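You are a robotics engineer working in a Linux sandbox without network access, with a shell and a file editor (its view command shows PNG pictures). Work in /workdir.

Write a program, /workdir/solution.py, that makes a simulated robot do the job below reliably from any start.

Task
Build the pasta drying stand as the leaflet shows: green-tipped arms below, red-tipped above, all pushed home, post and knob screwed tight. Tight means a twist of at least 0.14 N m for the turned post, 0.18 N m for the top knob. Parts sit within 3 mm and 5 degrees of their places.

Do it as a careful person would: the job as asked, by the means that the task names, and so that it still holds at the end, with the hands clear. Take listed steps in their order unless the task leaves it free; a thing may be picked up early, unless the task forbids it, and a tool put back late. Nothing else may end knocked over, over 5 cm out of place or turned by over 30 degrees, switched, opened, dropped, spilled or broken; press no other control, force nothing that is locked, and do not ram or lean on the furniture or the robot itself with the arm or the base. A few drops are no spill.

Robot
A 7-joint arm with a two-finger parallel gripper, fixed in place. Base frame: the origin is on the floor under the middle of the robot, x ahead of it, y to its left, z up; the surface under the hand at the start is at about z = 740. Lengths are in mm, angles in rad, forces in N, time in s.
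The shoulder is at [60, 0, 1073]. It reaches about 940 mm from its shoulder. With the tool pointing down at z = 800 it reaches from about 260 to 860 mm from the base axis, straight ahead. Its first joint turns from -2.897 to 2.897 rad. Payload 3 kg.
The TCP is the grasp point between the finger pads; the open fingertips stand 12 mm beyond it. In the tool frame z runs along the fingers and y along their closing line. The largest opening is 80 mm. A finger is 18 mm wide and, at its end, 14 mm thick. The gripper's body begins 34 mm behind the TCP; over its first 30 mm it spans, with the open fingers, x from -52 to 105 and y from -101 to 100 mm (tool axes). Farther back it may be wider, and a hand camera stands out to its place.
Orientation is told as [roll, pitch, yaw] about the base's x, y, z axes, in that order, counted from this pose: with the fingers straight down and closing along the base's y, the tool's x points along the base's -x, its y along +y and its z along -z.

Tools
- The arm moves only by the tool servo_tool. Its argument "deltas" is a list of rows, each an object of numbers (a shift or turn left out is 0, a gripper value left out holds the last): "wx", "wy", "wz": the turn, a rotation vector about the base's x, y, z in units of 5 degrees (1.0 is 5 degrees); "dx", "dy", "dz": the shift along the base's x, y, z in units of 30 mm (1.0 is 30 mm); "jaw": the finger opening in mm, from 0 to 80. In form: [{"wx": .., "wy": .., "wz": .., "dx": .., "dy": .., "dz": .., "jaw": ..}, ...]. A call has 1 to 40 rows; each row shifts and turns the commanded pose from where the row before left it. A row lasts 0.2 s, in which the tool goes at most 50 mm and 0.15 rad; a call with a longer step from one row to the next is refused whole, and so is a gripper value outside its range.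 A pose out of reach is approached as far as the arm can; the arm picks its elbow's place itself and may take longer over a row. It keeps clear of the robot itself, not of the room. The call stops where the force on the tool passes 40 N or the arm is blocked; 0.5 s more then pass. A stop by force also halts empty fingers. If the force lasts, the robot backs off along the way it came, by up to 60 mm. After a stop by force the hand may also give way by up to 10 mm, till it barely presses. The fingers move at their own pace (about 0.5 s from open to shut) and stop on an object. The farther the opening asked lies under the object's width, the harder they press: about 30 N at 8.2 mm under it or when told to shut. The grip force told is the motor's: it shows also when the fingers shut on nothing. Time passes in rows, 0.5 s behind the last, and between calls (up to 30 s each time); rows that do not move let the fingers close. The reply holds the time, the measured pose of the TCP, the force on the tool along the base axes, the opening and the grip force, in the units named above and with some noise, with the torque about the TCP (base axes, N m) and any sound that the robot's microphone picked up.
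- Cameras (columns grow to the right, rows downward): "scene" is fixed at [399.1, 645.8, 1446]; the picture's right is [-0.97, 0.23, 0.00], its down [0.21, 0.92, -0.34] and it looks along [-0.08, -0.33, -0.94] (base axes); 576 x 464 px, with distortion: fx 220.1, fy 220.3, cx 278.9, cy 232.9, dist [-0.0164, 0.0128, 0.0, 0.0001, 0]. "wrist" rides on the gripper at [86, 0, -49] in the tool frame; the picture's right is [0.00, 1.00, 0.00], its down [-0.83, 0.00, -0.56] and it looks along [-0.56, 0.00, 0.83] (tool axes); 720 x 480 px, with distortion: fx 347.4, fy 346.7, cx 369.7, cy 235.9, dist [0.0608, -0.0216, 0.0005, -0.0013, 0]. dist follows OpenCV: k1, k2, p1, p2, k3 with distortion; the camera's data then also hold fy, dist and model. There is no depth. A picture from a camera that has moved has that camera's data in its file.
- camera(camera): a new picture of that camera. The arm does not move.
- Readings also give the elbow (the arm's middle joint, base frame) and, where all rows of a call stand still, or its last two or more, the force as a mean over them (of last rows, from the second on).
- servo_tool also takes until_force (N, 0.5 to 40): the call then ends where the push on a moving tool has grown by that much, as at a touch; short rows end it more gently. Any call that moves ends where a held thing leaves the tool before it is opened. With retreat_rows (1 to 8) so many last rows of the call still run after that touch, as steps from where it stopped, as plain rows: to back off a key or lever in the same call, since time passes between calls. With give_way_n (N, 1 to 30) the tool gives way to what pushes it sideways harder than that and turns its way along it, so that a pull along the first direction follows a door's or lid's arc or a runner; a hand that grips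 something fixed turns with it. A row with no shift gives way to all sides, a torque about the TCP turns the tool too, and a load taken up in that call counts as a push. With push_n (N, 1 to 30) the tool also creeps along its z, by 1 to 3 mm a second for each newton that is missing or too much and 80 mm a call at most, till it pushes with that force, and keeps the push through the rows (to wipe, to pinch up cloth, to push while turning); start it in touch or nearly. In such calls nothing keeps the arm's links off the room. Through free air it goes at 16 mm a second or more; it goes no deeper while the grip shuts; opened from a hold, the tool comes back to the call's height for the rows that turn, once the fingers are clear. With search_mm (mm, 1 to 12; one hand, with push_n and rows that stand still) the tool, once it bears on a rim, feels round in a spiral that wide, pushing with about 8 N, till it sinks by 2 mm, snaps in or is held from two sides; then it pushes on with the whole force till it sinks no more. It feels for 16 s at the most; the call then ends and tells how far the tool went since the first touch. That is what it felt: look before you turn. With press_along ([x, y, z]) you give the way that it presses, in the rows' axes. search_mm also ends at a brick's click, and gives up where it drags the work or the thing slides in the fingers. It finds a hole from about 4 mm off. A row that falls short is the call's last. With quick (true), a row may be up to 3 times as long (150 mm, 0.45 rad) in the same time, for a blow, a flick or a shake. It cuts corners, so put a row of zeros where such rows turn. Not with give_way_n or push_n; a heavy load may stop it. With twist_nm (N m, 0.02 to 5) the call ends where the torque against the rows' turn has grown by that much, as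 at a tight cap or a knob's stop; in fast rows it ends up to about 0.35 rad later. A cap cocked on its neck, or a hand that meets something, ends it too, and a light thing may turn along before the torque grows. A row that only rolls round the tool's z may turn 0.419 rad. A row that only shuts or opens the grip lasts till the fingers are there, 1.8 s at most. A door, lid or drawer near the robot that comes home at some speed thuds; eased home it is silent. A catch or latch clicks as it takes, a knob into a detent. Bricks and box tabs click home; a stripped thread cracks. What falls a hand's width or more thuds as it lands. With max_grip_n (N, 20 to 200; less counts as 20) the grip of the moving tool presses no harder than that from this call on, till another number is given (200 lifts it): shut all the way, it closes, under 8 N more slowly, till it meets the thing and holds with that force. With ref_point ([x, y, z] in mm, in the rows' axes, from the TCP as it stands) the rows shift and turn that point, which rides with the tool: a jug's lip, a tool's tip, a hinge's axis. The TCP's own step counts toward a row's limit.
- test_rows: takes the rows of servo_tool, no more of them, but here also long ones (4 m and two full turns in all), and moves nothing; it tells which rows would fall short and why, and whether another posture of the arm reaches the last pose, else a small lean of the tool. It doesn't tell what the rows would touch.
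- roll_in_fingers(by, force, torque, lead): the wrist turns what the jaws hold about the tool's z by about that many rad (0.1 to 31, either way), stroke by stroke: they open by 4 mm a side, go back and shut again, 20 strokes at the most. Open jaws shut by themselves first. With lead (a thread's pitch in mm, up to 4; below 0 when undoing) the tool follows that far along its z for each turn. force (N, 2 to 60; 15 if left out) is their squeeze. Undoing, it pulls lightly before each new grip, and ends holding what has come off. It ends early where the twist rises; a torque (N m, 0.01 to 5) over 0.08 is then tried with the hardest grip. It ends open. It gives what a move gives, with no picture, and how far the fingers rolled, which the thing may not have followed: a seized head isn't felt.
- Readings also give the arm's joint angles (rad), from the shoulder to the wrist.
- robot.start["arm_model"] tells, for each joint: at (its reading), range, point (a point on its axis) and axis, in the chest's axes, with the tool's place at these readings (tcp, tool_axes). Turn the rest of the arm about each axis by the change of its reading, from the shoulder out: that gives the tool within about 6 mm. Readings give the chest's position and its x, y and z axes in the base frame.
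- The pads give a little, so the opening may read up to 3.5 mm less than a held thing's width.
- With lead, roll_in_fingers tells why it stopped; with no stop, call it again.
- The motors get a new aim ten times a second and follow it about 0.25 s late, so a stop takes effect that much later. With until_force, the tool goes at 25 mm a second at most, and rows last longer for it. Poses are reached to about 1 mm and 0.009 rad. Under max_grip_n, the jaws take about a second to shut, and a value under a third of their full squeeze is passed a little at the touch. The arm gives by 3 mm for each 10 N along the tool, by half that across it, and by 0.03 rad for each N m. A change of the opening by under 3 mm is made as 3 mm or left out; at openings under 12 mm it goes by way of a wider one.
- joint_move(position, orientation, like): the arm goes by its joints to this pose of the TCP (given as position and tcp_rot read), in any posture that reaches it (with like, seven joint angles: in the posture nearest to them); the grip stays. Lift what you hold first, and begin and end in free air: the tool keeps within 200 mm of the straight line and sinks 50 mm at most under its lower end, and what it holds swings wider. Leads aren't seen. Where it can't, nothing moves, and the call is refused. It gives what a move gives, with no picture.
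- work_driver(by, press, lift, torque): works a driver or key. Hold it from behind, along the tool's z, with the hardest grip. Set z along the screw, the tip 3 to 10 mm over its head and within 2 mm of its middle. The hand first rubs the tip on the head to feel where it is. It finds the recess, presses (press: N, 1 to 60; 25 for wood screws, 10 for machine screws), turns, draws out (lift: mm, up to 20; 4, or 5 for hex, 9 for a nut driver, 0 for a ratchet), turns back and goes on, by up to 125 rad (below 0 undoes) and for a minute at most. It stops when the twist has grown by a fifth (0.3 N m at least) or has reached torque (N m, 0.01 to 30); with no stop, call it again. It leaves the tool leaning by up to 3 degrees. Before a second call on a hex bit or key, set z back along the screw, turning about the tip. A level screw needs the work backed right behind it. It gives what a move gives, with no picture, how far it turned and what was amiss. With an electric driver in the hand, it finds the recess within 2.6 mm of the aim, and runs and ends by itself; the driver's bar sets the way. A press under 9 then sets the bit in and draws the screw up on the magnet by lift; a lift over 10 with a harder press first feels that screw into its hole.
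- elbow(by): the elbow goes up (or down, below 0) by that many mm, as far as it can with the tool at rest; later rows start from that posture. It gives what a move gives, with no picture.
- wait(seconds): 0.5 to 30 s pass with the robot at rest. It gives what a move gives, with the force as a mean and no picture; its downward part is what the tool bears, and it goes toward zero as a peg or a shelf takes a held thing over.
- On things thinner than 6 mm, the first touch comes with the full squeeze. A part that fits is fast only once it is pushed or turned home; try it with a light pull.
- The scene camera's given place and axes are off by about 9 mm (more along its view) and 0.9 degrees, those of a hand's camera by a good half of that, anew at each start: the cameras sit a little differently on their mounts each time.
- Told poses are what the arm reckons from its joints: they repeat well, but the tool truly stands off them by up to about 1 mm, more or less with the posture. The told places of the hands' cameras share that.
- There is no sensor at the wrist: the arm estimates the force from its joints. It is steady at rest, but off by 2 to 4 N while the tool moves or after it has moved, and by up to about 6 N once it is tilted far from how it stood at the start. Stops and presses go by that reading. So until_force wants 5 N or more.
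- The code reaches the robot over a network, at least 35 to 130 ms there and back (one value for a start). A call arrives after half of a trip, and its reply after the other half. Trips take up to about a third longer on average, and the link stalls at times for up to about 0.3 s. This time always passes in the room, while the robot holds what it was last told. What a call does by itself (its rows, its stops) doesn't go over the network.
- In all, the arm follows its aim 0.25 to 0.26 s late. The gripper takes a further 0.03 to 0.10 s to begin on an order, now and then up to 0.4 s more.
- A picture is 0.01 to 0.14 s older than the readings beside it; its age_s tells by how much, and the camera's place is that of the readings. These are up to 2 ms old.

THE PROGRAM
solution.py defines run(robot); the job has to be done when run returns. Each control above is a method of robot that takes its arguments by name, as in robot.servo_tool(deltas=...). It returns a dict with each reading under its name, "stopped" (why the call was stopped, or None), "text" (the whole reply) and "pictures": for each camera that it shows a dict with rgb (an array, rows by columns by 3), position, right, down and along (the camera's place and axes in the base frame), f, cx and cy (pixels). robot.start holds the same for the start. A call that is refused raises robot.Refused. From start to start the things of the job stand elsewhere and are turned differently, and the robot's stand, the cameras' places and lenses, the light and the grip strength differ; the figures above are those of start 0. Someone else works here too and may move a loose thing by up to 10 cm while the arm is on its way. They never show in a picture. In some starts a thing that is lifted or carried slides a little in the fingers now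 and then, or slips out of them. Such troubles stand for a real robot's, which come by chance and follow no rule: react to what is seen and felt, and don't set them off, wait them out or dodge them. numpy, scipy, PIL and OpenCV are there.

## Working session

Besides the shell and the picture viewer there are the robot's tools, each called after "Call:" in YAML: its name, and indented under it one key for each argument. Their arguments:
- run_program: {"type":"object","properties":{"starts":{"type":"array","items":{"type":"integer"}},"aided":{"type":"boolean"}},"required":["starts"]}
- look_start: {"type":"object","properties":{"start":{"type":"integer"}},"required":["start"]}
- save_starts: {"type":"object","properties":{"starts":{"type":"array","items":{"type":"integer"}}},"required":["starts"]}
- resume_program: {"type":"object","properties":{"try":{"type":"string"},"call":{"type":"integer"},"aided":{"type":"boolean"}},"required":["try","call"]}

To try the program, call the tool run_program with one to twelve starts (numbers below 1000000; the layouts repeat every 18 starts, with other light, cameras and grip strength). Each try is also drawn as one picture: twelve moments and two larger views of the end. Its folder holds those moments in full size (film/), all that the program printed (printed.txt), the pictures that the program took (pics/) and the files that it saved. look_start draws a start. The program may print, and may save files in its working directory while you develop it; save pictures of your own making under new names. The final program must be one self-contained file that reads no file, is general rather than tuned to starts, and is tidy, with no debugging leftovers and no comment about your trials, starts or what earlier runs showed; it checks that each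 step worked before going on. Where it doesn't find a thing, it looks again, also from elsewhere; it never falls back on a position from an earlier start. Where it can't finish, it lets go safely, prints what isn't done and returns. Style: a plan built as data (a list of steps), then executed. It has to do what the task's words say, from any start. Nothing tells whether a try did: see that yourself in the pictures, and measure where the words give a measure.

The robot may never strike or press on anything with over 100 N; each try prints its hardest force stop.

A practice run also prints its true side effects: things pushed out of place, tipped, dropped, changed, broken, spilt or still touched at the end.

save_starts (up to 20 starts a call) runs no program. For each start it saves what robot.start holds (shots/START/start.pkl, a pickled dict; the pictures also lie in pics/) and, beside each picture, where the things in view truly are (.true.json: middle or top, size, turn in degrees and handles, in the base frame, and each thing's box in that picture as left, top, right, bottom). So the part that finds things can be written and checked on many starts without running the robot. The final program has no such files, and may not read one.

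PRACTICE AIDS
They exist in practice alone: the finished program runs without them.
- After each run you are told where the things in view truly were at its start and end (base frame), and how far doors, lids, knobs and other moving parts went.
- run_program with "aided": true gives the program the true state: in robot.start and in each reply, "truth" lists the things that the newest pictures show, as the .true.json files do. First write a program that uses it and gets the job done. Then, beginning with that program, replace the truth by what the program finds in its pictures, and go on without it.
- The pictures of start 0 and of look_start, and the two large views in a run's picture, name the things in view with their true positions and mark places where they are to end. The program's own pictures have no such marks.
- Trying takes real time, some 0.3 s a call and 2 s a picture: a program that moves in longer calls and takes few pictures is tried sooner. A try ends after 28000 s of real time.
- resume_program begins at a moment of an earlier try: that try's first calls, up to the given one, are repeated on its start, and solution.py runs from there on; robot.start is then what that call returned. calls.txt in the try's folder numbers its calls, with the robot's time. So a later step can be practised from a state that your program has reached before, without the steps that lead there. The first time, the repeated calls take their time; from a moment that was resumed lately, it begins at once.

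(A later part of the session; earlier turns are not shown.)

```bash
cd /workdir && cat src/f_job.py
```

```text
# ---------------------------------------------------------------------------------------- the job

GRIP_AT = {POST: 100, HUB: 38, KNOB: 20, GREEN: 86, RED: 71}        # along the part, from its origin
OTHER_GRIPS = {POST: (115, 85, 70, 58), HUB: (), KNOB: (), GREEN: (78, 98, 110, 125, 140), RED: (80, 90, 100, 112)}
OPENING = {POST: 55, HUB: 80, KNOB: 55, GREEN: 26, RED: 26}
# How far over its seat a part first rests, and how far over that it stands where it misses the hole.
RESTS = {POST: (5, 9), HUB: (0, 68), KNOB: (8, 4)}
PITCH = 1.25
HOLE_DEPTH = HUB_FLAT - HOLE_BOTTOM
HOLE_BEARING = 41 * DEG     # from the line of reach: then no hole lies where the wrist's last joint ends
AIMS = 0.7, -0.7, 3.0       # over a hole, in turn: a held arm may droop, and a push rocks the hub upward
TIP_BLUR = 0.7              # by so much an arm's rounded tip looks shorter than it is
# How far an arm may seem from its hole's bottom, push after push: in one picture, and in pictures from all round.
ROUGH_GAPS, FINE_GAPS = (1.5, 2.1, 2.7), (0.9, 0.9, 1.3, 1.3, 1.8, 1.8)
TAPS = np.vstack([ring(0, 1), ring(1.5, 6), ring(2.9, 12), ring(4.3, 16)])
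TWIST = 18 * DEG
TIGHT = {POST: 0.14, KNOB: 0.18}        # N m
MOST_TWIST = 0.6                        # N m
STROKE = 36 * DEG


def hand_turns(thing):
    """How the hand may be turned to take a thing from above, each with a cost."""
    line, pitches = axis(thing.place), (0, 6, -6, 15, -15, 30, -30, 45)
    if thing.lying:
        squares = [frame((0, 0, 0), line, np.cross(line, np.cross(line, Z)))]
        rolls = (0, -7, 7, -14, 14) + (() if thing.part is HUB else (-25, 25, -40, 40))
    else:
        turns = np.arange(0, 360, 45 if thing.part is HUB else 15) * DEG
        squares, rolls = [frame((0, 0, 0), thing.place[:3, :3] @ heading(turn), -Z) for turn in turns], (0,)
    return [(abs(roll) / 3 + abs(pitch), square @ pose(turn=X * roll * DEG) @ pose(turn=Y * pitch * DEG))
            for square, roll, pitch in itertools.product(squares, rolls, pitches)]


@dataclass
class Grip:
    cost: float
    tool: np.ndarray
    opening: float


def grips(thing, along, turns, obstacles):
    """For each of the hand's turns, the best grip so far along the thing for which there is room."""
    part = thing.part
    near = [other for other in obstacles if other.distance(thing.middle) < 250]
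    tries = list(itertools.product((0, 3, 7, 9), (OPENING[part], part.width + 8)))      # how short, how wide
    squares = pose(apply(thing.place, Z * along)) @ np.array([turn for _, turn in turns])
    costs = []
    for short, opening in tries:
        tools = squares @ pose(-Z * short)
        room = np.min([room_for(tools @ pose(-Z * back), finger_balls(opening), near) for back in (0, 12, 24)]
                      + [room_for(tools, HAND_BALLS, near + [thing])], axis=0)
        cost = short ** 2 / 5 + 2 * (opening < OPENING[part]) + 10 * np.maximum(1 - room / 4, 0) ** 2
        costs.append(np.where(room > 0.5, cost + abs(along - GRIP_AT[part]) / 4, np.inf))
    choices = zip(turns, squares, np.min(costs, axis=0), np.argmin(costs, axis=0))
    return [Grip(turn_cost + cost, square @ pose(-Z * tries[best][0]), tries[best][1])
            for (turn_cost, _), square, cost, best in choices if cost < np.inf]


def working_grips(thing, obstacles):
    """The grips with which a part can be put in its place."""
    turns = hand_turns(thing)
    if thing.part in HOLES:
        turns = [(cost, turn) for cost, turn in turns if abs(axis(turn) @ axis(thing.place)) < 0.3]
    return [grip for along in (GRIP_AT[thing.part], *OTHER_GRIPS[thing.part])
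            for grip in grips(thing, along, turns, obstacles)]


def rescue_grips(thing, obstacles):
    """The grips anywhere on a long part, and with the hand either way round."""
    turns = [(cost, turn @ pose(turn=Z * half)) for cost, turn in hand_turns(thing) for half in (0, np.pi)]
    spots = np.arange(20, POST_WOOD - 15, 15) if thing.part is POST else np.arange(10, thing.part.length - 9, 10)
    return [grip for along in spots if thing.part.length > 100 for grip in grips(thing, along, turns, obstacles)]


class Job:
    """The steps of the job.  Each can be begun again after a setback."""

    def __init__(self, robot):
        self.hand = Hand(robot)
        self.eyes = Eyes(robot, self.hand)
        self.scene = Scene(self.hand, self.eyes)
        self.places = []        # where the held part may be laid down, each with a cost
        self.tried = {part: [] for part in RESTS}       # the lines along which the fingers lay to set each part on

    @contextmanager
    def leaving_by(self, way, opening):
        """However the work inside ends, the hand backs off by this shift, open unless it carries a part."""
        try:
            yield
        finally:
            if not self.hand.held:
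                self.hand.release(opening)
            self.hand.follow([pose(way) @ self.hand.aim], step=20)

    def close_on(self, width, squeeze=100):
        self.hand.shut(width, squeeze)
        if not width - 4 < self.hand.gap < width * CORNER + 1.5:
            raise Setback(f"the fingers closed to {self.hand.gap:.0f} mm on a thing {width:.0f} mm wide")

    def reach_in(self, goal, opening):
        """Brings the open fingers round a thing, feeling their way."""
        hand = self.hand
        hand.go(goal @ pose(-Z * 55), jaw=opening, step=20)
        if hand.feel(axis(goal) * 55, force=12):
            raise Setback("the fingers met something")
        hand.settle(goal)

    def hover(self, things, kind):
        """Takes the hand over the first of the things that it can grip.  Gives that one and the grip."""
        for thing in things:
            ways = kind(thing, self.scene.obstacles(thing))
            options = [(way.cost, [way.tool @ pose(-Z * 85), pose(Z * 15) @ way.tool, way.tool]) for way in ways]
            with suppress(NoRoom):
                return thing, ways[self.scene.visit(options, thing)]
        raise NoRoom(f"the hand cannot get at a {things[0].part.name}")

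    def pick(self, things, kind):
        """Picks up one of the things with a grip of this kind."""
        for _ in range(3):
            thing, grip = self.hover(things, kind)
            goal = self.scene.locate(thing) @ grip.tool
            shift, turn = difference(grip.tool, goal)
            if norm(shift) < 3 and norm(turn) < 5 * DEG:
                break
        with self.leaving_by(Z * 15, grip.opening):
            self.reach_in(goal, grip.opening)
            self.close_on(thing.part.width)
            self.take(thing)
        self.places = [(30, place) for place in self.scene.open_places(thing)]
        if kind is working_grips and grip.cost < 8:
            self.places.append((0, thing.place))
        self.hand.go(pose(Z * 15) @ goal @ pose(-Z * 50))

    def fetch(self, part):
        """Picks up a part of this kind: one that lies out of its rack, or else the nearest to the stand."""
        scene = self.scene
        things = [thing for thing in scene.loose if thing.part is part]
        things.sort(key=lambda thing: norm(thing.middle - origin(scene.stand))
                    - 50 * abs(thing.middle[2] - TABLE_Z - RACK_HEIGHT))
        if self.hand.held:
            return
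        if not things:
            raise Setback(f"no {part.name} is to be seen")
        try:
            self.pick(things, working_grips)
        except NoRoom:
            self.rescue(things[0])
            raise

    def rescue(self, thing):
        """Gets a part out of a tight spot: takes it to an open place, or else moves the stand away from it."""
        with suppress(NoRoom):
            if not self.hand.held:
                self.pick([thing], rescue_grips)
            return self.lay_down()
        if self.scene.fitted(KNOB) and not self.hand.held:
            self.make_room(thing)

    def take(self, thing):
        """Notes the thing as held, centred by the fingers.  A long one may lie farther along than it did."""
        hand = self.hand
        held = inv(hand.place) @ thing.place
        across = -Z if thing.lying else axis(held, 0)
        hand.held = Thing(thing.part, frame(origin(held) * (1, 0, 1), across, axis(held) * (1, 0, 1)))
        if thing.part.length > 100 and origin(held)[0] < -50:
            seen = self.scene.seen_hold(self.eyes.look(), GOOD_FIT)
            if seen is None or abs(origin(seen - held)[0]) > 8:
                hand.held = None
                raise Setback(f"the {thing.part.name} is not where it was")
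        self.scene.loose.remove(thing)

    def lay_down(self):
        """Lays the held part down where it came from, or in an open place if that spot is tight."""
        hand = self.hand
        goals = [(cost, pose(Z * 15) @ place @ inv(hand.held.place)) for cost, place in self.places]
        _, goal = goals[self.scene.visit([(cost, [goal @ pose(-Z * 50), goal]) for cost, goal in goals])]
        hand.go(goal)
        with self.leaving_by(-axis(goal) * 60, OPENING[hand.held.part]):
            hand.feel(-Z * 60)
            self.scene.loose.append(hand.held.moved(hand.place))
            hand.held = None

    def set_on(self, part):
        """Sets the post on the foot's stud, or the hub or the knob on the post's pin; each time from a new side."""
        hand, scene = self.hand, self.scene
        self.fetch(part)
        rest, rim = RESTS[part]
        if part is HUB:
            turns = bearing(hand.kinematics.outward(origin(scene.stand))) + HOLE_BEARING + np.arange(8) * np.pi / 4
        else:
            turns = np.arange(0, 360, 10) * DEG
        places = [pose(Z * (origin(SEAT[part])[2] + rest), Z * turn) for turn in turns]
        tools = [pose(origin(scene.stand)) @ place @ inv(hand.held.place) for place in places]
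        options = [(3 * sum(axis(tool, 1) @ line > 0.95 for line in self.tried[part]),
                    [pose(Z * (rim + 35)) @ tool, tool @ pose(-Z * 70), tool]) for tool in tools]
        place = places[scene.visit(options, POST, HUB)]
        self.tried[part].append(axis(hand.place, 1))
        view = self.eyes.look()
        scene.check_hold(view)
        if axis(hand.place)[2] < -0.7:
            scene.stand = pose(scene.foot_shift(view) / 2) @ scene.stand
        goal = pose(origin(scene.stand)) @ place
        with self.leaving_by(Z * (rim + 25), OPENING[part]):
            self.lower(goal, rim)
            self.let_go()
            hand.shift(-axis(hand.place) * 70, step=20)
        if part is HUB:
            scene.stand = pose(origin(scene.stand)) @ pose(turn=Z * bearing(axis(place, 0)))
        scene.built.append(Thing(part, pose(Z * rest) @ SEAT[part]))

    def lower(self, goal, rim):
        """Lowers the held part to its place, tapping round till its hole lets it sink."""
        hand = self.hand
        end = origin(hand.held.place)

        def height():
            return apply(hand.place, end)[2] - origin(goal)[2]

        def lifted():
            return pose(Z * (origin(over) - origin(hand.aim))[2]) @ hand.aim

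        hand.settle(pose(Z * (rim + 3)) @ goal @ inv(hand.held.place), end)
        over = hand.aim
        for x, y in TAPS:
            if not hand.follow([lifted(), pose((x, y, 0)) @ over, pose((x, y, -6.5)) @ over], step=3):
                break
            if height() < rim - 2.2:
                (hand.shift if rim < 20 else hand.feel)(-Z * max(height() - 2, 0), step=4)
                touched = hand.feel(-Z * (max(height(), 2) + 8), force=6, step=1.5)
                if touched and -max(rim / 8, 2.5) < height() < max(rim - 15, 2.5):
                    return
                break
        hand.follow([lifted()], step=6)
        raise Setback(f"the {hand.held.part.name} did not find its place")

    def let_go(self):
        """Opens the hand round a part on the stand, and sees to it that no pad clings to the hub's flat faces."""
        hand, held = self.hand, self.hand.held
        hand.release(OPENING[held.part])
        tilts = [5, 7, 9, 9]
        while held.part is HUB and self.scene.clings(held.moved(hand.place)):
            if not tilts:
                self.close_on(HUB.width)
                hand.held = held
                raise Setback("the hub clings to a finger")
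            hand.peel(tilts.pop(0) * DEG)

    def mount(self, part):
        if not self.scene.fitted(part):
            self.set_on(part)
        if self.scene.confirm_top() > RESTS[part][0] + 3:
            raise Setback(f"the {part.name} does not sit down")

    def screw_down(self, part, height, width):
        """Spins the post or the knob down its thread, gripping from above at this height over the table."""
        hand, scene = self.hand, self.scene
        if not scene.fitted(part):
            self.mount(part)
        thing = scene.fitted(part)[0]
        rest = origin(thing.place)[2] - origin(SEAT[part])[2]
        point = apply(scene.stand, Z * (height + rest))
        goal = frame(point, -hand.kinematics.outward(point), -Z)
        scene.visit([(0, [goal @ pose(-Z * 85), goal])], part, HUB)
        scene.foot_shift(self.eyes.look(), limit=3)
        with self.leaving_by(Z * 70, width + 22):
            self.reach_in(goal, width + 22)
            self.close_on(width)
            hand.release(width + 8)
            needed, total = rest / PITCH * 2 * np.pi, 0
            while total < needed + 25:
                rolled, stopped = hand.roll(by=10, force=25, torque=0.12, lead=PITCH)
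                total += max(rolled, 1)
                if stopped and total > needed - 6:
                    break
            else:
                raise Setback(f"the {part.name} does not come to the end of its thread")
        thing.place = SEAT[part]
        if scene.confirm_top() > 2.5:
            raise Setback(f"the {part.name} is not down on its seat")

    def wring(self, part, point):
        """One hard stroke on the post or the knob.  Gives the most twist that the wrist bore in it."""
        hand = self.hand
        self.close_on(part.width, squeeze=32)       # the fingers then slip before a thread is harmed
        hand.shift(-Z * 3)
        readings = [hand.torque[2]]
        while len(readings) <= 6 and readings[-1] - readings[0] < MOST_TWIST:
            hand.go(about(point, -Z * STROKE / 6) @ hand.aim, swing=0.06)
            readings.append(hand.torque[2])
        hand.release(OPENING[part])
        return max(readings[1:]) - hand.torque[2]

    def tighten(self, part):
        """Gives the post a last turn by its wood, or the knob by its waist, pressing the foot on the table."""
        hand, scene = self.hand, self.scene
        point = apply(scene.stand @ SEAT[part], Z * GRIP_AT[part])
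        ways = [frame(point, Z, heading(a)) if part is POST else frame(point, heading(a), -Z)
                for a in np.arange(0, 360, 10) * DEG]
        stroke = about(point, -Z * STROKE)
        start = ways[scene.visit([(0, [way @ pose(-Z * 85), stroke @ way, way]) for way in ways], part, HUB)]
        scene.foot_shift(self.eyes.look(), limit=10)
        with self.leaving_by(-axis(start) * 80, OPENING[part]):
            self.reach_in(start, OPENING[part])
            tight_strokes = 0
            for _ in range(8):
                tight_strokes += self.wring(part, point) > TIGHT[part]
                if tight_strokes == 2:
                    break
                hand.go(start)
            else:
                raise Setback(f"the {part.name} does not get tight")
        scene.inspect()

    def make_room(self, stuck=None):
        """Moves and turns the stand by its knob, if the hand could not get at the arms or the holes otherwise."""
        hand, scene = self.hand, self.scene
        here = origin(scene.stand)
        shifts = grid(np.arange(-250, 251, 10), np.arange(-250, 251, 10), [0])
        spots = here + shifts
        lack = scene.outlying(spots, 600)
        lack += [(290 if arm.part is RED or arm is stuck else 190) - norm((spots - arm.middle)[:, :2], axis=1)
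                 for arm in scene.loose]
        for thing in scene.obstacles(*SEAT):
            room = [thing.distance(here + shifts * share + Z * 20) for share in np.linspace(0, 1, 6)]
            lack.append(3 * (min(room[0][0], 95) - np.min(room, axis=0)))
        shift = shifts[np.argmin(norm(shifts, axis=1) + 5 * np.maximum(lack, 0).sum(axis=0))]
        turn = bearing(hand.kinematics.outward(here + shift)) + HOLE_BEARING - bearing(axis(scene.stand, 0))
        turn = wrap(turn, np.pi / 4)
        if norm(shift) < 15 and abs(turn) < 4 * DEG:
            return
        motion = pose(shift) @ about(here, Z * turn)
        point = apply(scene.stand @ SEAT[KNOB], Z * GRIP_AT[KNOB])
        ways = [frame(point, heading(a), -Z) for a in np.arange(0, 360, 15) * DEG]
        start = ways[scene.visit([(0, [way @ pose(-Z * 85), motion @ way, way]) for way in ways], KNOB, HUB)]
        scene.foot_shift(self.eyes.look())
        with self.leaving_by(Z * 70, OPENING[KNOB]):
            self.reach_in(start, OPENING[KNOB])
            self.close_on(KNOB.width)
            hand.shift(Z * 8, step=3)
            hand.go(motion @ hand.aim, step=6, swing=0.03)
            hand.shift(-Z * 8, step=3)
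        scene.stand = motion @ scene.stand
        scene.inspect()

    def free_holes(self, part):
        taken = [axis(arm.place) for arm in self.scene.fitted(part)]
        return [hole for hole in HOLES[part] if all(axis(hole) @ line < 0.9 for line in taken)]

    def next_hole(self, part):
        """The free hole that points farthest from the arms still to be fetched."""
        scene = self.scene
        others = np.mean([arm.middle for arm in scene.loose if arm.part is part] or [origin(scene.stand)], axis=0)
        return max(self.free_holes(part), key=lambda hole: norm(apply(scene.stand @ hole, Z * 150) - others))

    def arm_tool(self, hole, gap, roll):
        """The tool's pose where the held arm's end is so far from the hole's bottom."""
        return self.scene.stand @ hole @ pose(Z * gap, Z * roll) @ inv(self.hand.held.place)

    def feed(self, hole, distance, pace=2.3):
        """Feeds the held arm along its hole, twisting it to and fro so that a light push is enough."""
        hand = self.hand
        line, point = axis(self.scene.stand @ hole), origin(hand.aim @ hand.held.place)
        count = 1 + int(np.ceil(abs(distance) / pace))
        twists = [TWIST * (-1) ** k for k in range(count - 1)] + [0]
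        travel = np.r_[np.arange(0.5, count - 1), count - 1] * distance / (count - 1)
        aims = [pose(-line * way) @ about(point, line * twist) @ hand.aim for way, twist in zip(travel, twists)]
        if not hand.follow(aims, swing=0.1):
            raise Setback(f"the arm was stopped in its hole: {hand.reply['stopped']}")

    def arm_gap(self, hole):
        """How far the held arm's end is from the bottom of its hole; None if it has not entered."""
        hand, scene, view = self.hand, self.scene, self.eyes.look()
        scene.check_hold(view)
        stand = pose(scene.foot_shift(view, limit=15)) @ scene.stand
        *aside, gap = origin(inv(stand @ hole) @ hand.place @ hand.held.place)
        return gap if gap < HOLE_DEPTH - 8 and norm(aside) < 6 else None

    def enter(self, hole, roll, high):
        """Starts the held arm in a hole, aiming so far over it.  Gives the way still to go, or None after a miss."""
        hand, scene = self.hand, self.scene
        hand.go(self.arm_tool(hole, HOLE_DEPTH + 10, roll))
        view = self.eyes.look()
        if scene.check_hold(view) > 6:
            hand.shift(Z * 25)
            self.lay_down()
            raise Setback("the arm slid in the fingers, and needs a new grip")
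        scene.stand = pose(scene.foot_shift(view)) @ scene.stand
        line = axis(scene.stand @ hole)
        hand.settle(pose(Z * high) @ self.arm_tool(hole, HOLE_DEPTH + 3, roll), origin(hand.held.place))
        outside, gap = pose(line * 12) @ hand.aim, None
        try:
            hand.shift(-line * 7, step=2.5)
            self.feed(hole, 7)
            gap = self.arm_gap(hole)
        finally:
            if hand.held and gap is None:
                self.feed(hole, -12)
                hand.go(outside)
        return gap

    def insert(self, part):
        """Fetches an arm and works it into a free hole."""
        self.fetch(part)
        hole = self.next_hole(part)
        rolls = np.array([0, -8, 8]) * DEG
        strokes = grid((HOLE_DEPTH, 0), (-TWIST, TWIST))
        options = [(abs(roll) * 20, [pose(Z * 25) @ self.arm_tool(hole, HOLE_DEPTH + 15, roll)]
                    + [self.arm_tool(hole, gap, roll + twist) for gap, twist in strokes]) for roll in rolls]
        try:
            roll = rolls[self.scene.visit(options)]
        except NoRoom:
            self.lay_down()
            self.make_room()
            raise
        for high in AIMS:
            gap = self.enter(hole, roll, high)
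            if gap is not None:
                self.scene.built.append(Thing(part, hole))
                return self.finish_feed(hole, gap + 2, 2.3)
        raise Setback("the arm missed its hole")

    def finish_feed(self, hole, distance, pace):
        hand = self.hand
        with self.leaving_by(-axis(hand.place) * 60, OPENING[hand.held.part]):
            try:
                self.feed(hole, distance, pace)
            finally:
                hand.held = None

    def look_down(self, arm):
        """A picture from over an arm in the stand."""
        scene = self.scene
        point = apply(scene.stand, Z * 330)
        turns = np.array([0, -10, 10, -25, 25]) * DEG
        backs = [heading(bearing(axis(scene.stand @ arm.place)) + turn) for turn in turns]
        scene.visit([(abs(turn) * 20, [frame(point + back * 110, back, -Z)]) for turn, back in zip(turns, backs)])
        self.hand.set_jaw(80)
        return self.eyes.look()

    def gauge(self, arm, views):
        """Gives how far an arm in the stand is short of home, and the arm as it is seen."""
        scene = self.scene
        thing = arm.moved(scene.stand)
        others = [other.moved(scene.stand) for other in scene.built if other is not arm]
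        fit = self.eyes.fit(views, [thing], thing.place, (0, 0, 10, 2, 2, 0), 20, others)
        if fit.quality < GOOD_FIT:
            scene.built.remove(arm)
            raise Setback(f"a {arm.part.name} is missing from its hole")
        seen = thing.moved(fit.motion)
        return origin(inv(thing.place) @ seen.place)[2] + TIP_BLUR, seen

    def push_on(self, arm, thing, distance):
        """Grips an arm in the stand, by its tip if the arms over it are in the way, and feeds it in slowly."""
        hand, line = self.hand, axis(thing.place)
        ways = [frame(apply(thing.place, Z * along), line, -Z) for along in (GRIP_AT[arm.part], arm.part.length - 13)]
        ends = [pose(-line * distance) @ about(thing.middle, line * twist) for twist in (-TWIST, TWIST)]
        options = [(0, [way @ pose(-Z * 70), *(end @ way for end in ends), way]) for way in ways]
        grip = ways[self.scene.visit(options, arm.part)]
        with self.leaving_by(Z * 20, OPENING[arm.part]):
            self.reach_in(grip, OPENING[arm.part])
            self.close_on(arm.part.width)
            hand.held = thing.moved(inv(hand.place))
            self.finish_feed(arm.place, distance, 1.0)

    def drive_home(self, arms, limits):
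        """Measures arms in the stand, and pushes on the worst while it is short of home by the next limit or more."""
        for limit in limits:
            views = [self.look_down(arm) for arm in arms]
            self.scene.fit_stand(views, 10)
            results = [(*self.gauge(arm, views), arm) for arm in arms]
            gap, seen, arm = max(results, key=lambda result: result[0])
            if gap < limit:
                return
            self.push_on(arm, seen, gap + 2.3)
        raise Setback(f"a {arm.part.name} stays {gap:.0f} mm short of home")

    def add_arms(self, part, count):
        """Brings the number of these arms in the stand up to count."""
        while len(self.scene.fitted(part)) < count:
            self.insert(part)
        self.drive_home(self.scene.fitted(part)[-1:], ROUGH_GAPS)

    def check_arms(self):
        for part in HOLES:
            if self.free_holes(part):
                self.add_arms(part, len(HOLES[part]))
        self.drive_home(self.scene.built[len(SEAT):], FINE_GAPS)

    def survey(self):
        if not self.hand.held:
            self.hand.set_jaw(80)
        self.scene.survey()

    def find_parts(self):
        self.survey()
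        for part in STOCK:
            if self.scene.missing(part):
                raise Setback(f"a {part.name} is not to be seen")

    def withdraw(self):
        """Puts back what is still held, and lifts the hand clear."""
        hand = self.hand
        if hand.held:
            self.lay_down()
        hand.follow([hand.raised(hand.joints, TABLE_Z + 400)[0]])


# --------------------------------------------------------------------------------------- the plan

@dataclass
class Step:
    name: str
    action: object
    arguments: tuple = ()


PLAN = [
    Step("find the parts", Job.find_parts),
    Step("stand the post on the foot's stud", Job.mount, (POST,)),
    Step("screw the post down by its pin", Job.screw_down, (POST, FOOT_TOP + POST_LENGTH - 26, 10)),
    Step("tighten the post", Job.tighten, (POST,)),
    Step("slide the hub onto the pin", Job.mount, (HUB,)),
    Step("set the knob on the pin", Job.mount, (KNOB,)),
    Step("screw the knob down", Job.screw_down, (KNOB, HUB_BASE + HUB_HEIGHT + GRIP_AT[KNOB], KNOB.width)),
    Step("tighten the knob", Job.tighten, (KNOB,)),
    Step("make room round the stand", Job.make_room),
    *[Step(f"push {part.name} {count} home", Job.add_arms, (part, count))
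      for part in (GREEN, RED) for count in (1, 2, 3, 4)],
    Step("check that the post and the knob are still tight", Job.tighten, (KNOB,)),
    Step("check that all the arms are still home", Job.check_arms),
]
ATTEMPTS = 9


def carry_out(job, step, troubles):
    """Tries a step, with a new look over the table after each setback.  Tells whether it worked."""
    for attempt in range(ATTEMPTS):
        try:
            if attempt > 1 and job.hand.held:
                job.lay_down()
            if attempt and step.action is not Job.find_parts:
                job.survey()
            step.action(job, *step.arguments)
            return True
        except troubles as trouble:
            print(f"Setback in '{step.name}': {trouble}")
    return False


def run(robot):
    job = Job(robot)
    troubles = Setback, robot.Refused, ValueError, IndexError, cv2.error    # the last three: an unusable picture
    undone = list(itertools.dropwhile(lambda step: carry_out(job, step, troubles), PLAN))
    try:
        job.withdraw()
    except troubles as trouble:
        print(f"The hand could not withdraw: {trouble}")
    print("Not done: " + "; ".join(step.name for step in undone) if undone else "The stand is built.")
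```

```bash
cd /workdir && cat /tmp/probe5.py; echo ------; cat /tmp/which; echo ------; cat dev/final.py; echo ------; cat dev/hooks.py; echo -----; cat dev/build.sh; ls runs | tail -22; ls /tmp/final_*.pkl
```

```text
def run(robot):
    import glob, json, types, os
    from PIL import Image
    run_dir = open('/tmp/which').read().strip(); start = int(run_dir.split('start')[1])
    def load(f):
        d = json.load(open(f[:-4] + '.json')); d['rgb'] = np.array(Image.open(f).convert('RGB')); return d
    files = sorted(glob.glob(f'/workdir/runs/{run_dir}/pics/*_wrist.png'), key=lambda f: int(os.path.basename(f).split('_')[0]))
    st = dict(_pk.load(open(f'/workdir/shots/{start%18}/start.pkl', 'rb')), stopped=None)
    pics = iter(files[1:])
    fake = types.SimpleNamespace(start=st, Refused=KeyError, camera=lambda camera: dict(pictures=dict(wrist=load(next(pics)))))
    old = Job(fake); old.scene.visit = lambda *a: 0; old.scene.find_loose = lambda *a: 0
    old.scene.survey()
    robot.start = dict(robot.wait(seconds=0.5), arm_model=st['arm_model'], pictures=robot.camera(camera='wrist')['pictures'])
    job = Job(robot); s = job.scene
    job.eyes.mount, job.eyes.balance, s.stand, arms = _pk.load(open(f'/tmp/final_{run_dir}.pkl', 'rb'))
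    job.eyes.calibrated = True; s.leaflet = old.scene.leaflet; s.table = old.scene.table; s.sweeps = 1
    s.built = [Thing(p, SEAT[p]) for p in SEAT] + [Thing(GREEN if 'green' in n else RED, pl) for n, pl in arms]
    g = job.gauge; out = []
    def gauge(arm, views):
        r = g(arm, views); out.append(r[0])
        if len(out) == 8: print('gaps', np.round(out, 1), origin(s.stand).round(1)); out.clear()
        return r
    job.gauge = gauge
    print(carry_out(job, PLAN[-1], (Setback, robot.Refused)))
    job.withdraw()
------
055_start431
------
# final.py RUN : arm gaps from the run's last pictures, single view against all views
import sys, json, glob, pickle, types, os
exec(''.join(open(f).read() for f in sorted(glob.glob('/workdir/src/*.py'))))
from PIL import Image
run_dir = sys.argv[1]; start = int(run_dir.split('start')[1])
def load(f):
    d = json.load(open(f[:-4] + '.json')); d['rgb'] = np.array(Image.open(f).convert('RGB')); return d
files = sorted(glob.glob(f'/workdir/runs/{run_dir}/pics/*_wrist.png'), key=lambda f: int(os.path.basename(f).split('_')[0]))
st = dict(pickle.load(open(f'/workdir/shots/{start%18}/start.pkl', 'rb')), stopped=None)
pics = iter(files[1:])
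robot = types.SimpleNamespace(start=st, Refused=KeyError, camera=lambda camera: dict(pictures=dict(wrist=load(next(pics)))))
job = Job(robot); Scene.visit = lambda *a: 0; Scene.find_loose = lambda *a: 0
job.scene.survey()
pics = iter(files[-11:]); views = [job.eyes.look() for _ in range(11)]
s = job.scene
g = views[3:]
centre = np.mean([origin(v.tool) - 110 * axis(v.tool, 0) for v in g], axis=0)
b = np.array([bearing(axis(v.tool, 0)) for v in g])
yaw = b[0] + np.median(wrap(b - b[0], np.pi / 4))
s.stand = pose([centre[0], centre[1], TABLE_Z], Z * yaw)
s.built = [Thing(p, SEAT[p]) for p in SEAT]
for k, v in enumerate(g):
    p = GREEN if k < 4 else RED
    s.built.append(Thing(p, max(HOLES[p], key=lambda h: axis(s.stand @ h) @ axis(v.tool, 0))))
assert len({id(t.place) for t in s.built[4:]}) == 8, 'views are not the eight gauges'
pickle.dump((job.eyes.mount, job.eyes.balance, s.stand, [(t.part.name, t.place) for t in s.built[4:]]), open(f'/tmp/final_{run_dir}.pkl', 'wb'))
def gap(arm, vs, spread=(0, 0, 10, 2, 2, 0), reach=20):
    t = arm.moved(s.stand)
    f = job.eyes.fit(vs, [t], t.place, spread, reach, [o.moved(s.stand) for o in s.built if o is not arm])
    return origin(inv(s.stand @ arm.place) @ f.motion @ t.place)[2], f.quality
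single = []
for arm, v in zip(s.built[4:], g):
    s.fit_stand([v], 10); single.append(gap(arm, [v])[0])
s.fit_stand(g, 10)
import time; t0 = time.process_time()
multi = [gap(arm, g) for arm in s.built[4:]]
t1 = time.process_time() - t0
F = lambda a: ' '.join('%5.1f' % x for x in a)
print(run_dir, 'single', F(single)); print(' ' * 12, 'multi ', F(m[0] for m in multi), ' q', F(m[1] for m in multi), 't %.0f' % t1)
print(' ' * 12, 'multi2', F(gap(arm, g, (1, 1, 3, 2, 3, 0), 6)[0] for arm in s.built[4:]))
rows = []
for arm in s.built[4:]:
    t = arm.moved(s.stand)
    f = job.eyes.fit(g, [t], t.place, (1, 1, 3, 2, 3, 0), 6, [o.moved(s.stand) for o in s.built if o is not arm]); m = t.moved(f.motion)
    rows.append((m.middle[2], -np.degrees(np.arcsin(axis(m.place)[2])), np.degrees(wrap(bearing(axis(m.place)) - bearing(axis(t.place)))), apply(m.place, Z * 10)[2]))
for name, col in zip(('z     ', 'droop ', 'side  ', 'z hole'), np.transpose(rows)): print(' ' * 12, name, ' '.join('%5.1f' % x for x in col))
------


# ---- dev hooks
import pickle as _pk, time as _tm
np.set_printoptions(precision=2, suppress=True, linewidth=200)
_LOG = open('log.txt', 'w')
def log(*a): __import__('builtins').print(*a, file=_LOG, flush=True)
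def truth_things(truth):
    out = []
    for t in truth:
        n = t['name']; c = np.array(t['centre'], float); y = t['yaw'] * DEG
        if 'foot' in n: out.append(Thing(FOOT, pose([c[0], c[1], TABLE_Z])))
        elif 'hub' in n: out.append(Thing(HUB, pose(c - Z * 28, Z * y)))
        elif 'knob' in n: out.append(Thing(KNOB, pose(c - Z * 17)))
        elif 'post' in n: out.append(Thing(POST, frame(c - heading(y) * 106.5, Z, heading(y)) if t['tilt'] > 45 else pose(c - Z * 106.5)))
        elif 'tipped' in n:
            p = GREEN if 'green' in n else RED; u = heading(y + np.pi / 2); out.append(Thing(p, frame(c - u * p.length / 2, Z, u)))
        elif 'leaflet' in n:
            u = heading(y + np.pi / 2); out.append(Thing(LEAFLET, frame(np.array([c[0], c[1], TABLE_Z]) - u * 96, u, Z * np.cos(LEAFLET_LEAN) + u * np.sin(LEAFLET_LEAN))))
    return out
-----
#!/bin/bash
# build.sh [extra dev files]: solution.py = src + extras
cd /workdir; cat src/*.py "$@" > solution.py; python3 -m py_compile solution.py
067_start442
068_start441
069_start441
070_start441
071_start443
071_start444
071_start445
071_start446
071_start447
071_start459
072_start448
072_start449
072_start450
072_start451
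072_start452
072_start453
073_start454
073_start455
073_start456
073_start457
073_start458
073_start460
/tmp/final_052_start406.pkl
/tmp/final_052_start407.pkl
/tmp/final_052_start408.pkl
/tmp/final_052_start409.pkl
/tmp/final_052_start410.pkl
/tmp/final_052_start411.pkl
/tmp/final_053_start412.pkl
/tmp/final_053_start413.pkl
/tmp/final_053_start414.pkl
/tmp/final_053_start415.pkl
/tmp/final_053_start416.pkl
/tmp/final_053_start417.pkl
/tmp/final_054_start418.pkl
/tmp/final_054_start419.pkl
/tmp/final_054_start420.pkl
/tmp/final_054_start421.pkl
/tmp/final_054_start422.pkl
/tmp/final_054_start423.pkl
/tmp/final_055_start424.pkl
/tmp/final_055_start426.pkl
/tmp/final_055_start431.pkl
/tmp/final_055_start432.pkl
/tmp/final_055_start434.pkl
/tmp/final_055_start436.pkl
/tmp/final_056_start425.pkl
/tmp/final_056_start427.pkl
/tmp/final_056_start428.pkl
/tmp/final_056_start429.pkl
/tmp/final_056_start433.pkl
/tmp/final_071_start443.pkl
/tmp/final_071_start444.pkl
/tmp/final_071_start445.pkl
/tmp/final_071_start446.pkl
/tmp/final_071_start447.pkl
/tmp/final_071_start459.pkl
/tmp/final_072_start448.pkl
/tmp/final_072_start449.pkl
/tmp/final_072_start450.pkl
/tmp/final_072_start451.pkl
/tmp/final_072_start452.pkl
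/tmp/final_072_start453.pkl
/tmp/final_073_start454.pkl
/tmp/final_073_start455.pkl
/tmp/final_073_start456.pkl
/tmp/final_073_start457.pkl
/tmp/final_073_start458.pkl
/tmp/final_073_start460.pkl
```

```bash
cd /workdir && cat src/b_parts.py && cat src/d_motion.py
```

```text
# ------------------------------------------------------------------------------------------ parts

TABLE_Z = 740.0
TABLE_COLOUR = np.array([0.81, 1.0, 1.15])      # red, green and blue under white light
FOOT_TOP = 22.0                                 # over the table
POST_WOOD, POST_LENGTH = 145.0, 213.0
HUB_HEIGHT, HUB_FLAT, HOLE_BOTTOM = 56.0, 29.0, 8.0
HOLE_HEIGHTS = 14.0, 38.0
RACK_HEIGHT = 24.0                              # of an arm's axis over the table
TIP_LENGTH = 29.5


class Piece:
    """A convex body of one material; without one, its outline is not looked for."""

    def __init__(self, material, points, is_round=False):
        self.material, self.points, self.is_round = material, points, is_round
        self.planes = np.unique(ConvexHull(points).equations.round(5), axis=0)
        self.low, self.high = points.min(axis=0), points.max(axis=0)

    def distance(self, points):
        """How far the points are from the box or cylinder round the piece."""
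        offset, half = np.abs(points - (self.low + self.high) / 2), (self.high - self.low) / 2
        if self.is_round:
            offset, half = np.stack([norm(offset[..., :2], axis=-1), offset[..., 2]], axis=-1), half[1:]
        outside = offset - half
        return norm(np.maximum(outside, 0), axis=-1) + np.minimum(outside.max(axis=-1), 0)

    def entry(self, eye, points):
        """Where the rays from the eye enter the piece: 1 is at their points, inf is a miss."""
        height = self.planes[:, :3] @ eye + self.planes[:, 3]
        slope = (points - eye) @ self.planes[:, :3].T
        reach = -height / np.where(np.abs(slope) < 1e-9, 1e-9, slope)
        near = np.where(slope <= -1e-9, reach, 0).max(axis=1)
        far = np.where(slope > -1e-9, reach, np.inf).min(axis=1)
        return np.where(near < far, near, np.inf)


def turned(material, profile, sides=36, phase=0.0):
    """A body round the z axis, from (radius, height) pairs."""
    angles = phase + np.arange(sides) * 2 * np.pi / sides
    return Piece(material, np.array([r * heading(a) + z * Z for r, z in profile for a in angles]), True)


@dataclass(eq=False)
class Part:
    name: str
    pieces: list
    width: float = 0.0      # where the fingers hold it

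    @property
    def length(self):
        return max(piece.high[2] for piece in self.pieces)


@dataclass(eq=False)
class Thing:
    part: Part
    place: np.ndarray

    def moved(self, motion):
        return Thing(self.part, motion @ self.place)

    @property
    def middle(self):
        return apply(self.place, Z * self.part.length / 2)

    @property
    def lying(self):
        return abs(axis(self.place)[2]) < 0.7

    def offset(self, place):
        """How far the thing's ends are from where they would be in another place."""
        ends = np.outer((0, self.part.length), Z)
        return norm(apply(place, ends) - apply(self.place, ends), axis=1).max()

    def distance(self, points):
        local = apply(inv(self.place), points)
        return np.min([piece.distance(local) for piece in self.part.pieces], axis=0)


def tipped_arm(colour, length):
    wood = turned("wood", [(3.9, 0), (5.9, 3), (5.9, length - TIP_LENGTH)])
    tip = turned(colour, [(5.9, length - TIP_LENGTH), (5.9, length - 3), (3.9, length)])
    return Part(f"{colour}-tipped arm", [wood, tip], 12)


CORNER = 1 / np.cos(np.pi / 8)
FOOT = Part("foot", [turned("bright", [(80, 18), (76, FOOT_TOP)], 96), turned(None, [(79, 0), (79, 17)], 24)])
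POST = Part("post", [turned("wood", [(17.8, 0), (17.8, 8), (13.9, 13)]),
                     turned("wood", [(13.9, 13), (13.9, POST_WOOD - 13)]),
                     turned("wood", [(13.9, POST_WOOD - 13), (17.8, POST_WOOD - 6), (17.8, POST_WOOD)]),
                     turned("steel", [(4.9, POST_WOOD), (4.9, POST_LENGTH - 13)]),
                     turned("steel", [(3.8, POST_LENGTH - 13), (3.8, POST_LENGTH)])], 28)
HUB = Part("hub", [turned("dark", [(HUB_FLAT * CORNER, 0), (HUB_FLAT * CORNER, 48), (18 * CORNER, HUB_HEIGHT)],
                          8, np.pi / 8)], 58)
KNOB = Part("knob", [turned("wood", [(12, 0), (12, 5)]),
                     turned("wood", [(12, 5), (14.8, 8), (16, 11), (16, 22), (14.6, 26), (10, 32), (3, 34)])], 32)
GREEN, RED = tipped_arm("green", 170), tipped_arm("red", 130)
LEAFLET_LEAN = 28 * DEG
LEAFLET = Part("leaflet", [Piece("paper", grid((0, 1), (-210, 210), (0, 297)))])
RACK = Part("rack", [Piece("dark", grid(xs, (-79, 79), zs))
                     for xs, zs in (((-45, 45), (0, 8)), ((-40, -30), (8, 23)), ((30, 40), (8, 23)))])

# The places of the parts in the stand, whose frame is the foot's with x along a low hole.
HUB_BASE = FOOT_TOP + POST_WOOD
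SEAT = {FOOT: pose(), POST: pose(Z * FOOT_TOP), HUB: pose(Z * HUB_BASE), KNOB: pose(Z * (HUB_BASE + HUB_HEIGHT))}
HOLES = {part: [frame(heading(a) * HOLE_BOTTOM + Z * (HUB_BASE + height), Z, heading(a))
                for a in first + np.arange(4) * np.pi / 2]
         for part, height, first in zip((GREEN, RED), HOLE_HEIGHTS, (0, np.pi / 4))}


def fingers(gap):
    """The two fingers, in the tool's frame."""
    outline = [(x, y, z) for x in (-10, 10) for y, z in ((0, 13), (15, 13), (17, -8), (32, -36), (0, -36))]
    return Part("fingers", [Piece("finger", (outline + Y * gap / 2) * (1, side, 1)) for side in (-1, 1)])


# ----------------------------------------------------------------------- kinematics and clearance

HAND_DOWN = np.diag([-1.0, 1.0, -1.0])
HIGH_REACH = 400.0, 680.0       # how near and how far the hand goes while it is high up


def balls(radius, xs, ys, zs):
    return grid(xs, ys, zs, [radius])


HAND_BALLS = np.vstack([balls(16, (-36, -12, 12, 30), np.linspace(-85, 85, 8), (-50, -85)),
                        balls(20, (58, 87), (-8, 8), (-54,)),
                        balls(25, (-60, 60), (0,), (-125,)),
                        balls(48, (0,), (0,), (-125, -165, -207, -245))])


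def finger_balls(gap):
    one = np.vstack([balls(0, (-9, 0, 9), (0, 14), (12,)),
                     balls(7, (-2, 2), (7,), (5, -5)),
                     balls(11, (0,), (13,), (-22,))])
    return np.vstack([(one + (0, gap / 2, 0, 0)) * (1, side, 1, 1) for side in (-1, 1)])


def room_for(tools, tool_balls, obstacles):
    """For each pose of the tool, the least distance from its balls to the obstacles and the table."""
    centres = tool_balls[:, :3] @ tools[:, :3, :3].transpose(0, 2, 1) + tools[:, None, :3, 3]
    distances = [centres[..., 2] - TABLE_Z] + [thing.distance(centres) for thing in obstacles]
    return (np.min(distances, axis=0) - tool_balls[:, 3]).min(axis=1)


def part_balls(thing):
    rows = [(*apply(thing.place, Z * z), piece.high[1]) for piece in thing.part.pieces
            for z in np.linspace(piece.low[2], piece.high[2], 2 + int((piece.high[2] - piece.low[2]) / 15))]
    return np.array(rows)


class Kinematics:
    """The arm's own model, worked out for many postures at once."""

    def __init__(self, start):
        model = start["arm_model"]
        chest_x, _, chest_z = start["chest axes"]
        chest = frame(start["chest position"], chest_x, chest_z)
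        self.rest = np.array(model["at"])
        self.low, self.high = np.transpose(model["range"])
        self.points = apply(chest, model["point"])
        self.axes = unit(np.array(model["axis"]) @ chest[:3, :3].T)
        self.tool = chest @ frame(model["tcp"], model["tool_axes"][0], model["tool_axes"][2])
        self.shoulder = self.points[0]

    def outward(self, point):
        """The level line from the shoulder to a point."""
        return (point - self.shoulder) * (1, 1, 0)

    def forward(self, joints):
        """The tool's poses, and a point and the axis of each joint."""
        motion = np.tile(np.eye(4), (len(joints), 1, 1))
        points, axes = [], []
        for point, line, change in zip(self.points, self.axes, (joints - self.rest).T):
            points.append(motion[:, :3, :3] @ point + motion[:, :3, 3])
            axes.append(motion[:, :3, :3] @ line)
            step = np.tile(np.eye(4), (len(joints), 1, 1))
            step[:, :3, :3] = Rotation.from_rotvec(np.outer(change, line)).as_matrix()
            step[:, :3, 3] = point - step[:, :3, :3] @ point
            motion = motion @ step
        return motion @ self.tool, np.stack(points, axis=1), np.stack(axes, axis=1)

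    def solve(self, goals, seeds, margin=0.2):
        """The postures near the seeds that reach the goals, and whether each does."""
        goals, low, high = np.array(goals), self.low + margin, self.high - margin
        joints = np.clip(seeds, low, high)
        reached, busy = np.zeros(len(joints), bool), np.arange(len(joints))
        for _ in range(60):
            tools, points, axes = self.forward(joints[busy])
            turn = Rotation.from_matrix(goals[busy, :3, :3] @ tools[:, :3, :3].transpose(0, 2, 1)).as_rotvec()
            error = np.hstack([(goals[busy, :3, 3] - tools[:, :3, 3]) / 300, turn])
            reached[busy] = norm(error, axis=1) < 1e-3
            jacobian = np.concatenate([np.cross(axes, tools[:, None, :3, 3] - points) / 300, axes], axis=2)
            ease = np.tile([1, 1, 0.5, 1, 1, 1, 1], (len(busy), 1))
            for _ in range(2):
                eased = jacobian * ease[..., None]
                square = eased.transpose(0, 2, 1) @ eased + 1e-3 * np.eye(6)
                step = ease * (eased @ np.linalg.solve(square, error[..., None]))[..., 0]
                ease = ease * ~np.where(step < 0, joints[busy] <= low, joints[busy] >= high)
            step *= 0.4 / np.maximum(np.abs(step).max(axis=1, keepdims=True), 0.4)
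            joints[busy] = np.clip(joints[busy] + step, low, high)
            busy = busy[~reached[busy]]
            if not len(busy):
                break
        return joints, reached

    def seeds(self, goal):
        """Postures to solve from: with the elbow up and to either side, or with the wrist bent."""
        out = bearing(self.outward(origin(goal)))
        if axis(goal)[2] > -0.5:
            side = np.sign(np.cross(heading(out), axis(goal))[2])
            return [[out - 0.4 * side, 0.5, 0, 2, -side * twist, 1.5, roll]
                    for twist in (-1.3, 1.3) for roll in (-2.4, -0.8, 0.8)]
        rolls = wrap(out - bearing(-axis(goal, 0)) + 0.8) - 0.8 + np.array([0, -2, 2]) * np.pi
        return [[out - swivel, 0.5, swivel, 2, 0, 1, roll] for swivel in (0, -1.2, 1.2)
                for roll in rolls if self.low[6] - 1.2 < roll < self.high[6] + 1.2]

    def awkwardness(self, joints):
        """Grows as the elbow swings aside or back to the robot's mast, and as joints near their ends."""
        _, points, _ = self.forward(joints)
        side = unit(np.cross(points[:, 4] - self.shoulder, Z))
        swing = np.abs(((points[:, 3] - self.shoulder) * side).sum(axis=1))
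        behind = np.maximum(self.shoulder[0] - 70 - points[:, 3, 0], 0)
        cramp = np.maximum(0.5 - np.minimum(joints - self.low, self.high - joints), 0).sum(axis=1)
        stretch = np.maximum(1.0 - joints[:, 3], 0)
        return swing / 60 + behind / 10 + 8 * cramp + 25 * stretch ** 2 + np.abs(joints[:, 2]) / 2

    def clearance(self, joints, tool_balls, obstacles):
        """For each posture, the least distance from the arm to the obstacles and to the table."""
        tools, points, axes = self.forward(joints)
        elbow, wrist = points[:, 3], points[:, 4]
        links = [(wrist + axes[:, 5] * 85, 47), (wrist + axes[:, 5] * 85 - axes[:, 4] * 70, 45),
                 ((wrist + tools[:, :3, 3] - tools[:, :3, 2] * 207) / 2, 52), (wrist, 57)]
        links += [(wrist + (elbow - wrist) * share, 65) for share in (0.25, 0.5, 0.75, 1.0)]
        on_tool = tool_balls[:, :3] @ tools[:, :3, :3].transpose(0, 2, 1) + tools[:, None, :3, 3]
        centres = np.concatenate([on_tool, np.stack([centre for centre, _ in links], axis=1)], axis=1)
        radii = np.r_[tool_balls[:, 3], [radius for _, radius in links]]
        over_table = (centres[..., 2] - TABLE_Z - radii).min(axis=1)
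        apart = np.full(len(joints), 100.0)
        for thing in obstacles:
            apart = np.minimum(apart, (thing.distance(centres) - radii).min(axis=1))
        return apart, over_table


# --------------------------------------------------------------------------------------- the hand

class Hand:
    """The robot's controls in terms of poses; keeps track of the aim and of what is held."""

    def __init__(self, robot):
        self.robot = robot
        self.kinematics = Kinematics(robot.start)
        self.held = None        # a Thing, placed in the tool's frame
        self.note(robot.start)
        self.aim = self.place

    def note(self, reply):
        self.reply = reply
        self.place = pose(reply["position"])
        self.place[:3, :3] = Rotation.from_euler("xyz", reply["tcp_rot"]).as_matrix() @ HAND_DOWN
        self.joints = np.array(reply["joint angles"])
        self.force, self.torque = np.array(reply["wrist_force"]), np.array(reply["ft_torque"])
        self.gap = reply["finger_gap"]
        if reply["stopped"]:
            self.aim = self.place

    def check_hold(self):
        if self.held and self.gap < self.held.part.width * 0.6 - 2:
            name, self.held = self.held.part.name, None
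            raise Setback(f"the {name} slipped out of the fingers")

    def follow(self, aims, step=40.0, swing=0.14, jaw=None, **options):
        """Moves the tool through the poses.  Tells whether it got there without a stop."""
        rows = []
        for aim in aims:
            shift, turn = difference(self.aim, aim)
            count = int(np.ceil(max(norm(shift) / step, norm(turn) / swing, 1)))
            values = np.r_[shift / 30, turn / (5 * DEG)] / count
            row = dict(zip(("dx", "dy", "dz", "wx", "wy", "wz"), values.tolist()))
            rows += [row if jaw is None else dict(row, jaw=float(jaw))] * count
            self.aim = aim
        for first in range(0, len(rows), 40):
            self.note(self.robot.servo_tool(deltas=rows[first:first + 40], **options))
            self.check_hold()
            if self.reply["stopped"]:
                return False
        return True

    def go(self, aim, **options):
        """A straight move on which nothing should be met."""
        if not self.follow([aim], **options):
            raise Setback(f"a move was stopped: {self.reply['stopped']}")

    def shift(self, by, **options):
        self.go(pose(by) @ self.aim, **options)

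    def feel(self, by, force=8, step=4):
        """A slow move that ends at a touch.  Tells whether there was one."""
        return not self.follow([pose(by) @ self.aim], step=step, until_force=force)

    def settle(self, goal, point=(0, 0, 0)):
        """Goes to a pose and trims the aim till a point of the tool reads right."""
        self.go(goal, step=20)
        for _ in range(5):
            error = apply(goal, point) - apply(self.place, point)
            if norm(error) < 0.45 or norm(origin(self.aim) - origin(goal)) > 2.5:
                break
            self.shift(error * 0.7)

    def set_jaw(self, opening, squeeze=200):
        """A limit on the grip, even a high one, makes it shut gently.  A force stop halts it, so it is told again."""
        for _ in range(3):
            if self.follow([self.aim], jaw=opening, max_grip_n=squeeze):
                break

    def shut(self, width, squeeze):
        """Shuts the fingers on a thing, by small steps while they near it so that they meet it slowly."""
        steps = [{"jaw": width + spare} for spare in (11.1, 7.9, 4.7, 1.5) if 12 < width + spare < self.gap - 3]
        if steps:
            self.note(self.robot.servo_tool(deltas=steps, max_grip_n=squeeze))
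        self.set_jaw(0, squeeze)

    def release(self, opening):
        """Lets go.  Where the fingers stay short of the opening, a pad clings."""
        self.held = None
        self.set_jaw(opening)
        for tilt in (4, 5):
            if opening - self.gap > 1.05:
                self.peel(tilt * DEG)

    def peel(self, tilt):
        """Rocks the open hand to all sides, to free a pad that clings."""
        self.follow([self.aim @ pose(turn=way * tilt) for way in (X, -X, 0.6 * Y, -0.6 * Y, 0 * X)], swing=0.05)

    def swing_to(self, joints):
        """A move by the joints, which also fixes the elbow's place."""
        goal = self.kinematics.forward(joints[None])[0][0]
        with warnings.catch_warnings():
            warnings.simplefilter("ignore")     # Euler angles are not unique for a level hand
            angles = Rotation.from_matrix(goal[:3, :3] @ HAND_DOWN).as_euler("xyz")
        reply = self.robot.joint_move(position=origin(goal).tolist(), orientation=angles.tolist(), like=joints.tolist())
        self.aim = goal
        self.note(reply)
        self.check_hold()
        if self.reply["stopped"]:
            raise Setback(f"a move was stopped: {self.reply['stopped']}")

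    def roll(self, **options):
        """Screws down what is between the fingers.  Tells how far they rolled and why they stopped."""
        self.note(self.robot.roll_in_fingers(**options))
        self.aim = self.place
        rolled = re.search(r"fingers rolled: (-?[\d.]+)", self.reply["text"])
        return float(rolled[1]) if rolled else 0.0, self.reply["stopped"]

    @property
    def body(self):
        """The hand and what it holds, as balls in the tool's frame."""
        return np.vstack([HAND_BALLS, finger_balls(self.gap)] + ([part_balls(self.held)] if self.held else []))

    def choose(self, options, obstacles, room=20.0):
        """The best of the options, each a cost and a run of tool poses that ends at the work.

        Gives its index and the posture for its first pose."""
        if not options:
            raise NoRoom("there is no room for the fingers")
        kinematics = self.kinematics
        candidates = [(index, seed) for index, (_, run) in enumerate(options) for seed in kinematics.seeds(run[-1])]
        indices, joints = np.array([index for index, _ in candidates]), np.array([seed for _, seed in candidates])
        strain, apart = np.zeros(len(candidates)), np.full(len(candidates), np.inf)
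        for stage in reversed(range(len(options[0][1]))):
            joints, reached = kinematics.solve([options[index][1][stage] for index in indices], joints)
            indices, joints, strain, apart = (values[reached] for values in (indices, joints, strain, apart))
            if not len(indices):
                raise NoRoom("the place is out of reach")
            distance, over_table = kinematics.clearance(joints, HAND_BALLS, obstacles)
            apart = np.minimum(apart, np.where(over_table < 1, -1, distance))
            strain = np.maximum(strain, kinematics.awkwardness(joints))
        crowding = 20 * np.maximum(1 - apart / room, 0) ** 2 + np.where(apart < 1, 1000, 0)
        way = np.abs(joints - self.joints).sum(axis=1) / 5
        best = np.argmin(np.array([options[index][0] for index in indices]) + strain + crowding + way)
        if apart[best] < 1:
            raise NoRoom("there is no room for the hand")
        return indices[best], joints[best]

    def raised(self, joints, height):
        """The poses and postures on the way up to a height, drawing in or out where the reach calls for it."""
        kinematics = self.kinematics
        start = kinematics.forward(joints[None])[0][0]
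        rise, out = max(height - origin(start)[2], 0), kinematics.outward(origin(start))
        inward = unit(out) * np.clip(norm(out) - np.clip(norm(out), *HIGH_REACH), -rise / 2, rise)
        run = [start] + between(start, pose(Z * rise - inward) @ start, 1 + int(rise / 25))
        postures, reached = kinematics.solve(run, np.tile(joints, (len(run), 1)), margin=0.03)
        return run[-1], postures, reached.all()

    def legs(self, start, end, count):
        """So many runs of postures that lead from one to another, with the sag taken out where they meet."""
        marks = np.linspace(start, end, count + 1)
        tools = self.kinematics.forward(marks)[0]
        tools[:, 2, 3] = np.maximum(tools[:, 2, 3], np.linspace(tools[0, 2, 3], tools[-1, 2, 3], count + 1))
        marks = self.kinematics.solve(tools, marks, margin=0.03)[0]
        return [np.linspace(a, b, 3 + int(np.abs(b - a).max() / 0.05)) for a, b in zip(marks, marks[1:])]

    def travel(self, joints, obstacles):
        """Goes to a posture: up as far as needed, across by the joints, and down."""
        kinematics, body, routes = self.kinematics, self.body, []

        def room(postures):
            return np.minimum(*kinematics.clearance(np.vstack(postures), body, obstacles))

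        for count, height in itertools.product((1, 3), TABLE_Z + np.array([0, 130, 190, 250, 310, 370, 430])):
            (top, up, can_rise), (_, down, can_sink) = self.raised(self.joints, height), self.raised(joints, height)
            if can_rise and can_sink:
                legs, upright = self.legs(up[-1], down[-1], count), room([up, down])
                squeeze = max(min(upright[0], upright[len(up)], 10) - upright.min(), 0)     # beyond that at the ends
                least = min(room(legs).min(), 30 - squeeze)
                routes.append((least - height / 1000 - count / 5, top, legs))
                if least >= 30:
                    break
        if not routes or max(route[0] for route in routes) < 5:
            raise NoRoom("there is no free way for the arm")
        _, top, legs = max(routes, key=lambda route: route[0])
        if norm(origin(top) - origin(self.place)) > 5:
            self.go(top)
        for leg in legs:
            self.swing(leg)
        goal = kinematics.forward(joints[None])[0][0]
        if norm(origin(goal) - origin(self.aim)) > 2:
            self.go(goal)

    def swing(self, postures):
        """A move by the joints, split till the robot takes it and the tool keeps near a straight line."""
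        tools = self.kinematics.forward(postures)[0]
        path = tools[:, :3, 3]
        stray = norm(path - np.linspace(path[0], path[-1], len(path)), axis=1).max()
        sag = min(path[0, 2], path[-1, 2]) - path[:, 2].min()
        if stray < 120 and sag < 25:
            with suppress(self.robot.Refused):
                return self.swing_to(postures[-1])
        if len(path) < 4:
            return self.go(tools[-1])
        half = len(path) // 2
        self.swing(postures[:half + 1])
        self.swing(postures[half:])
```

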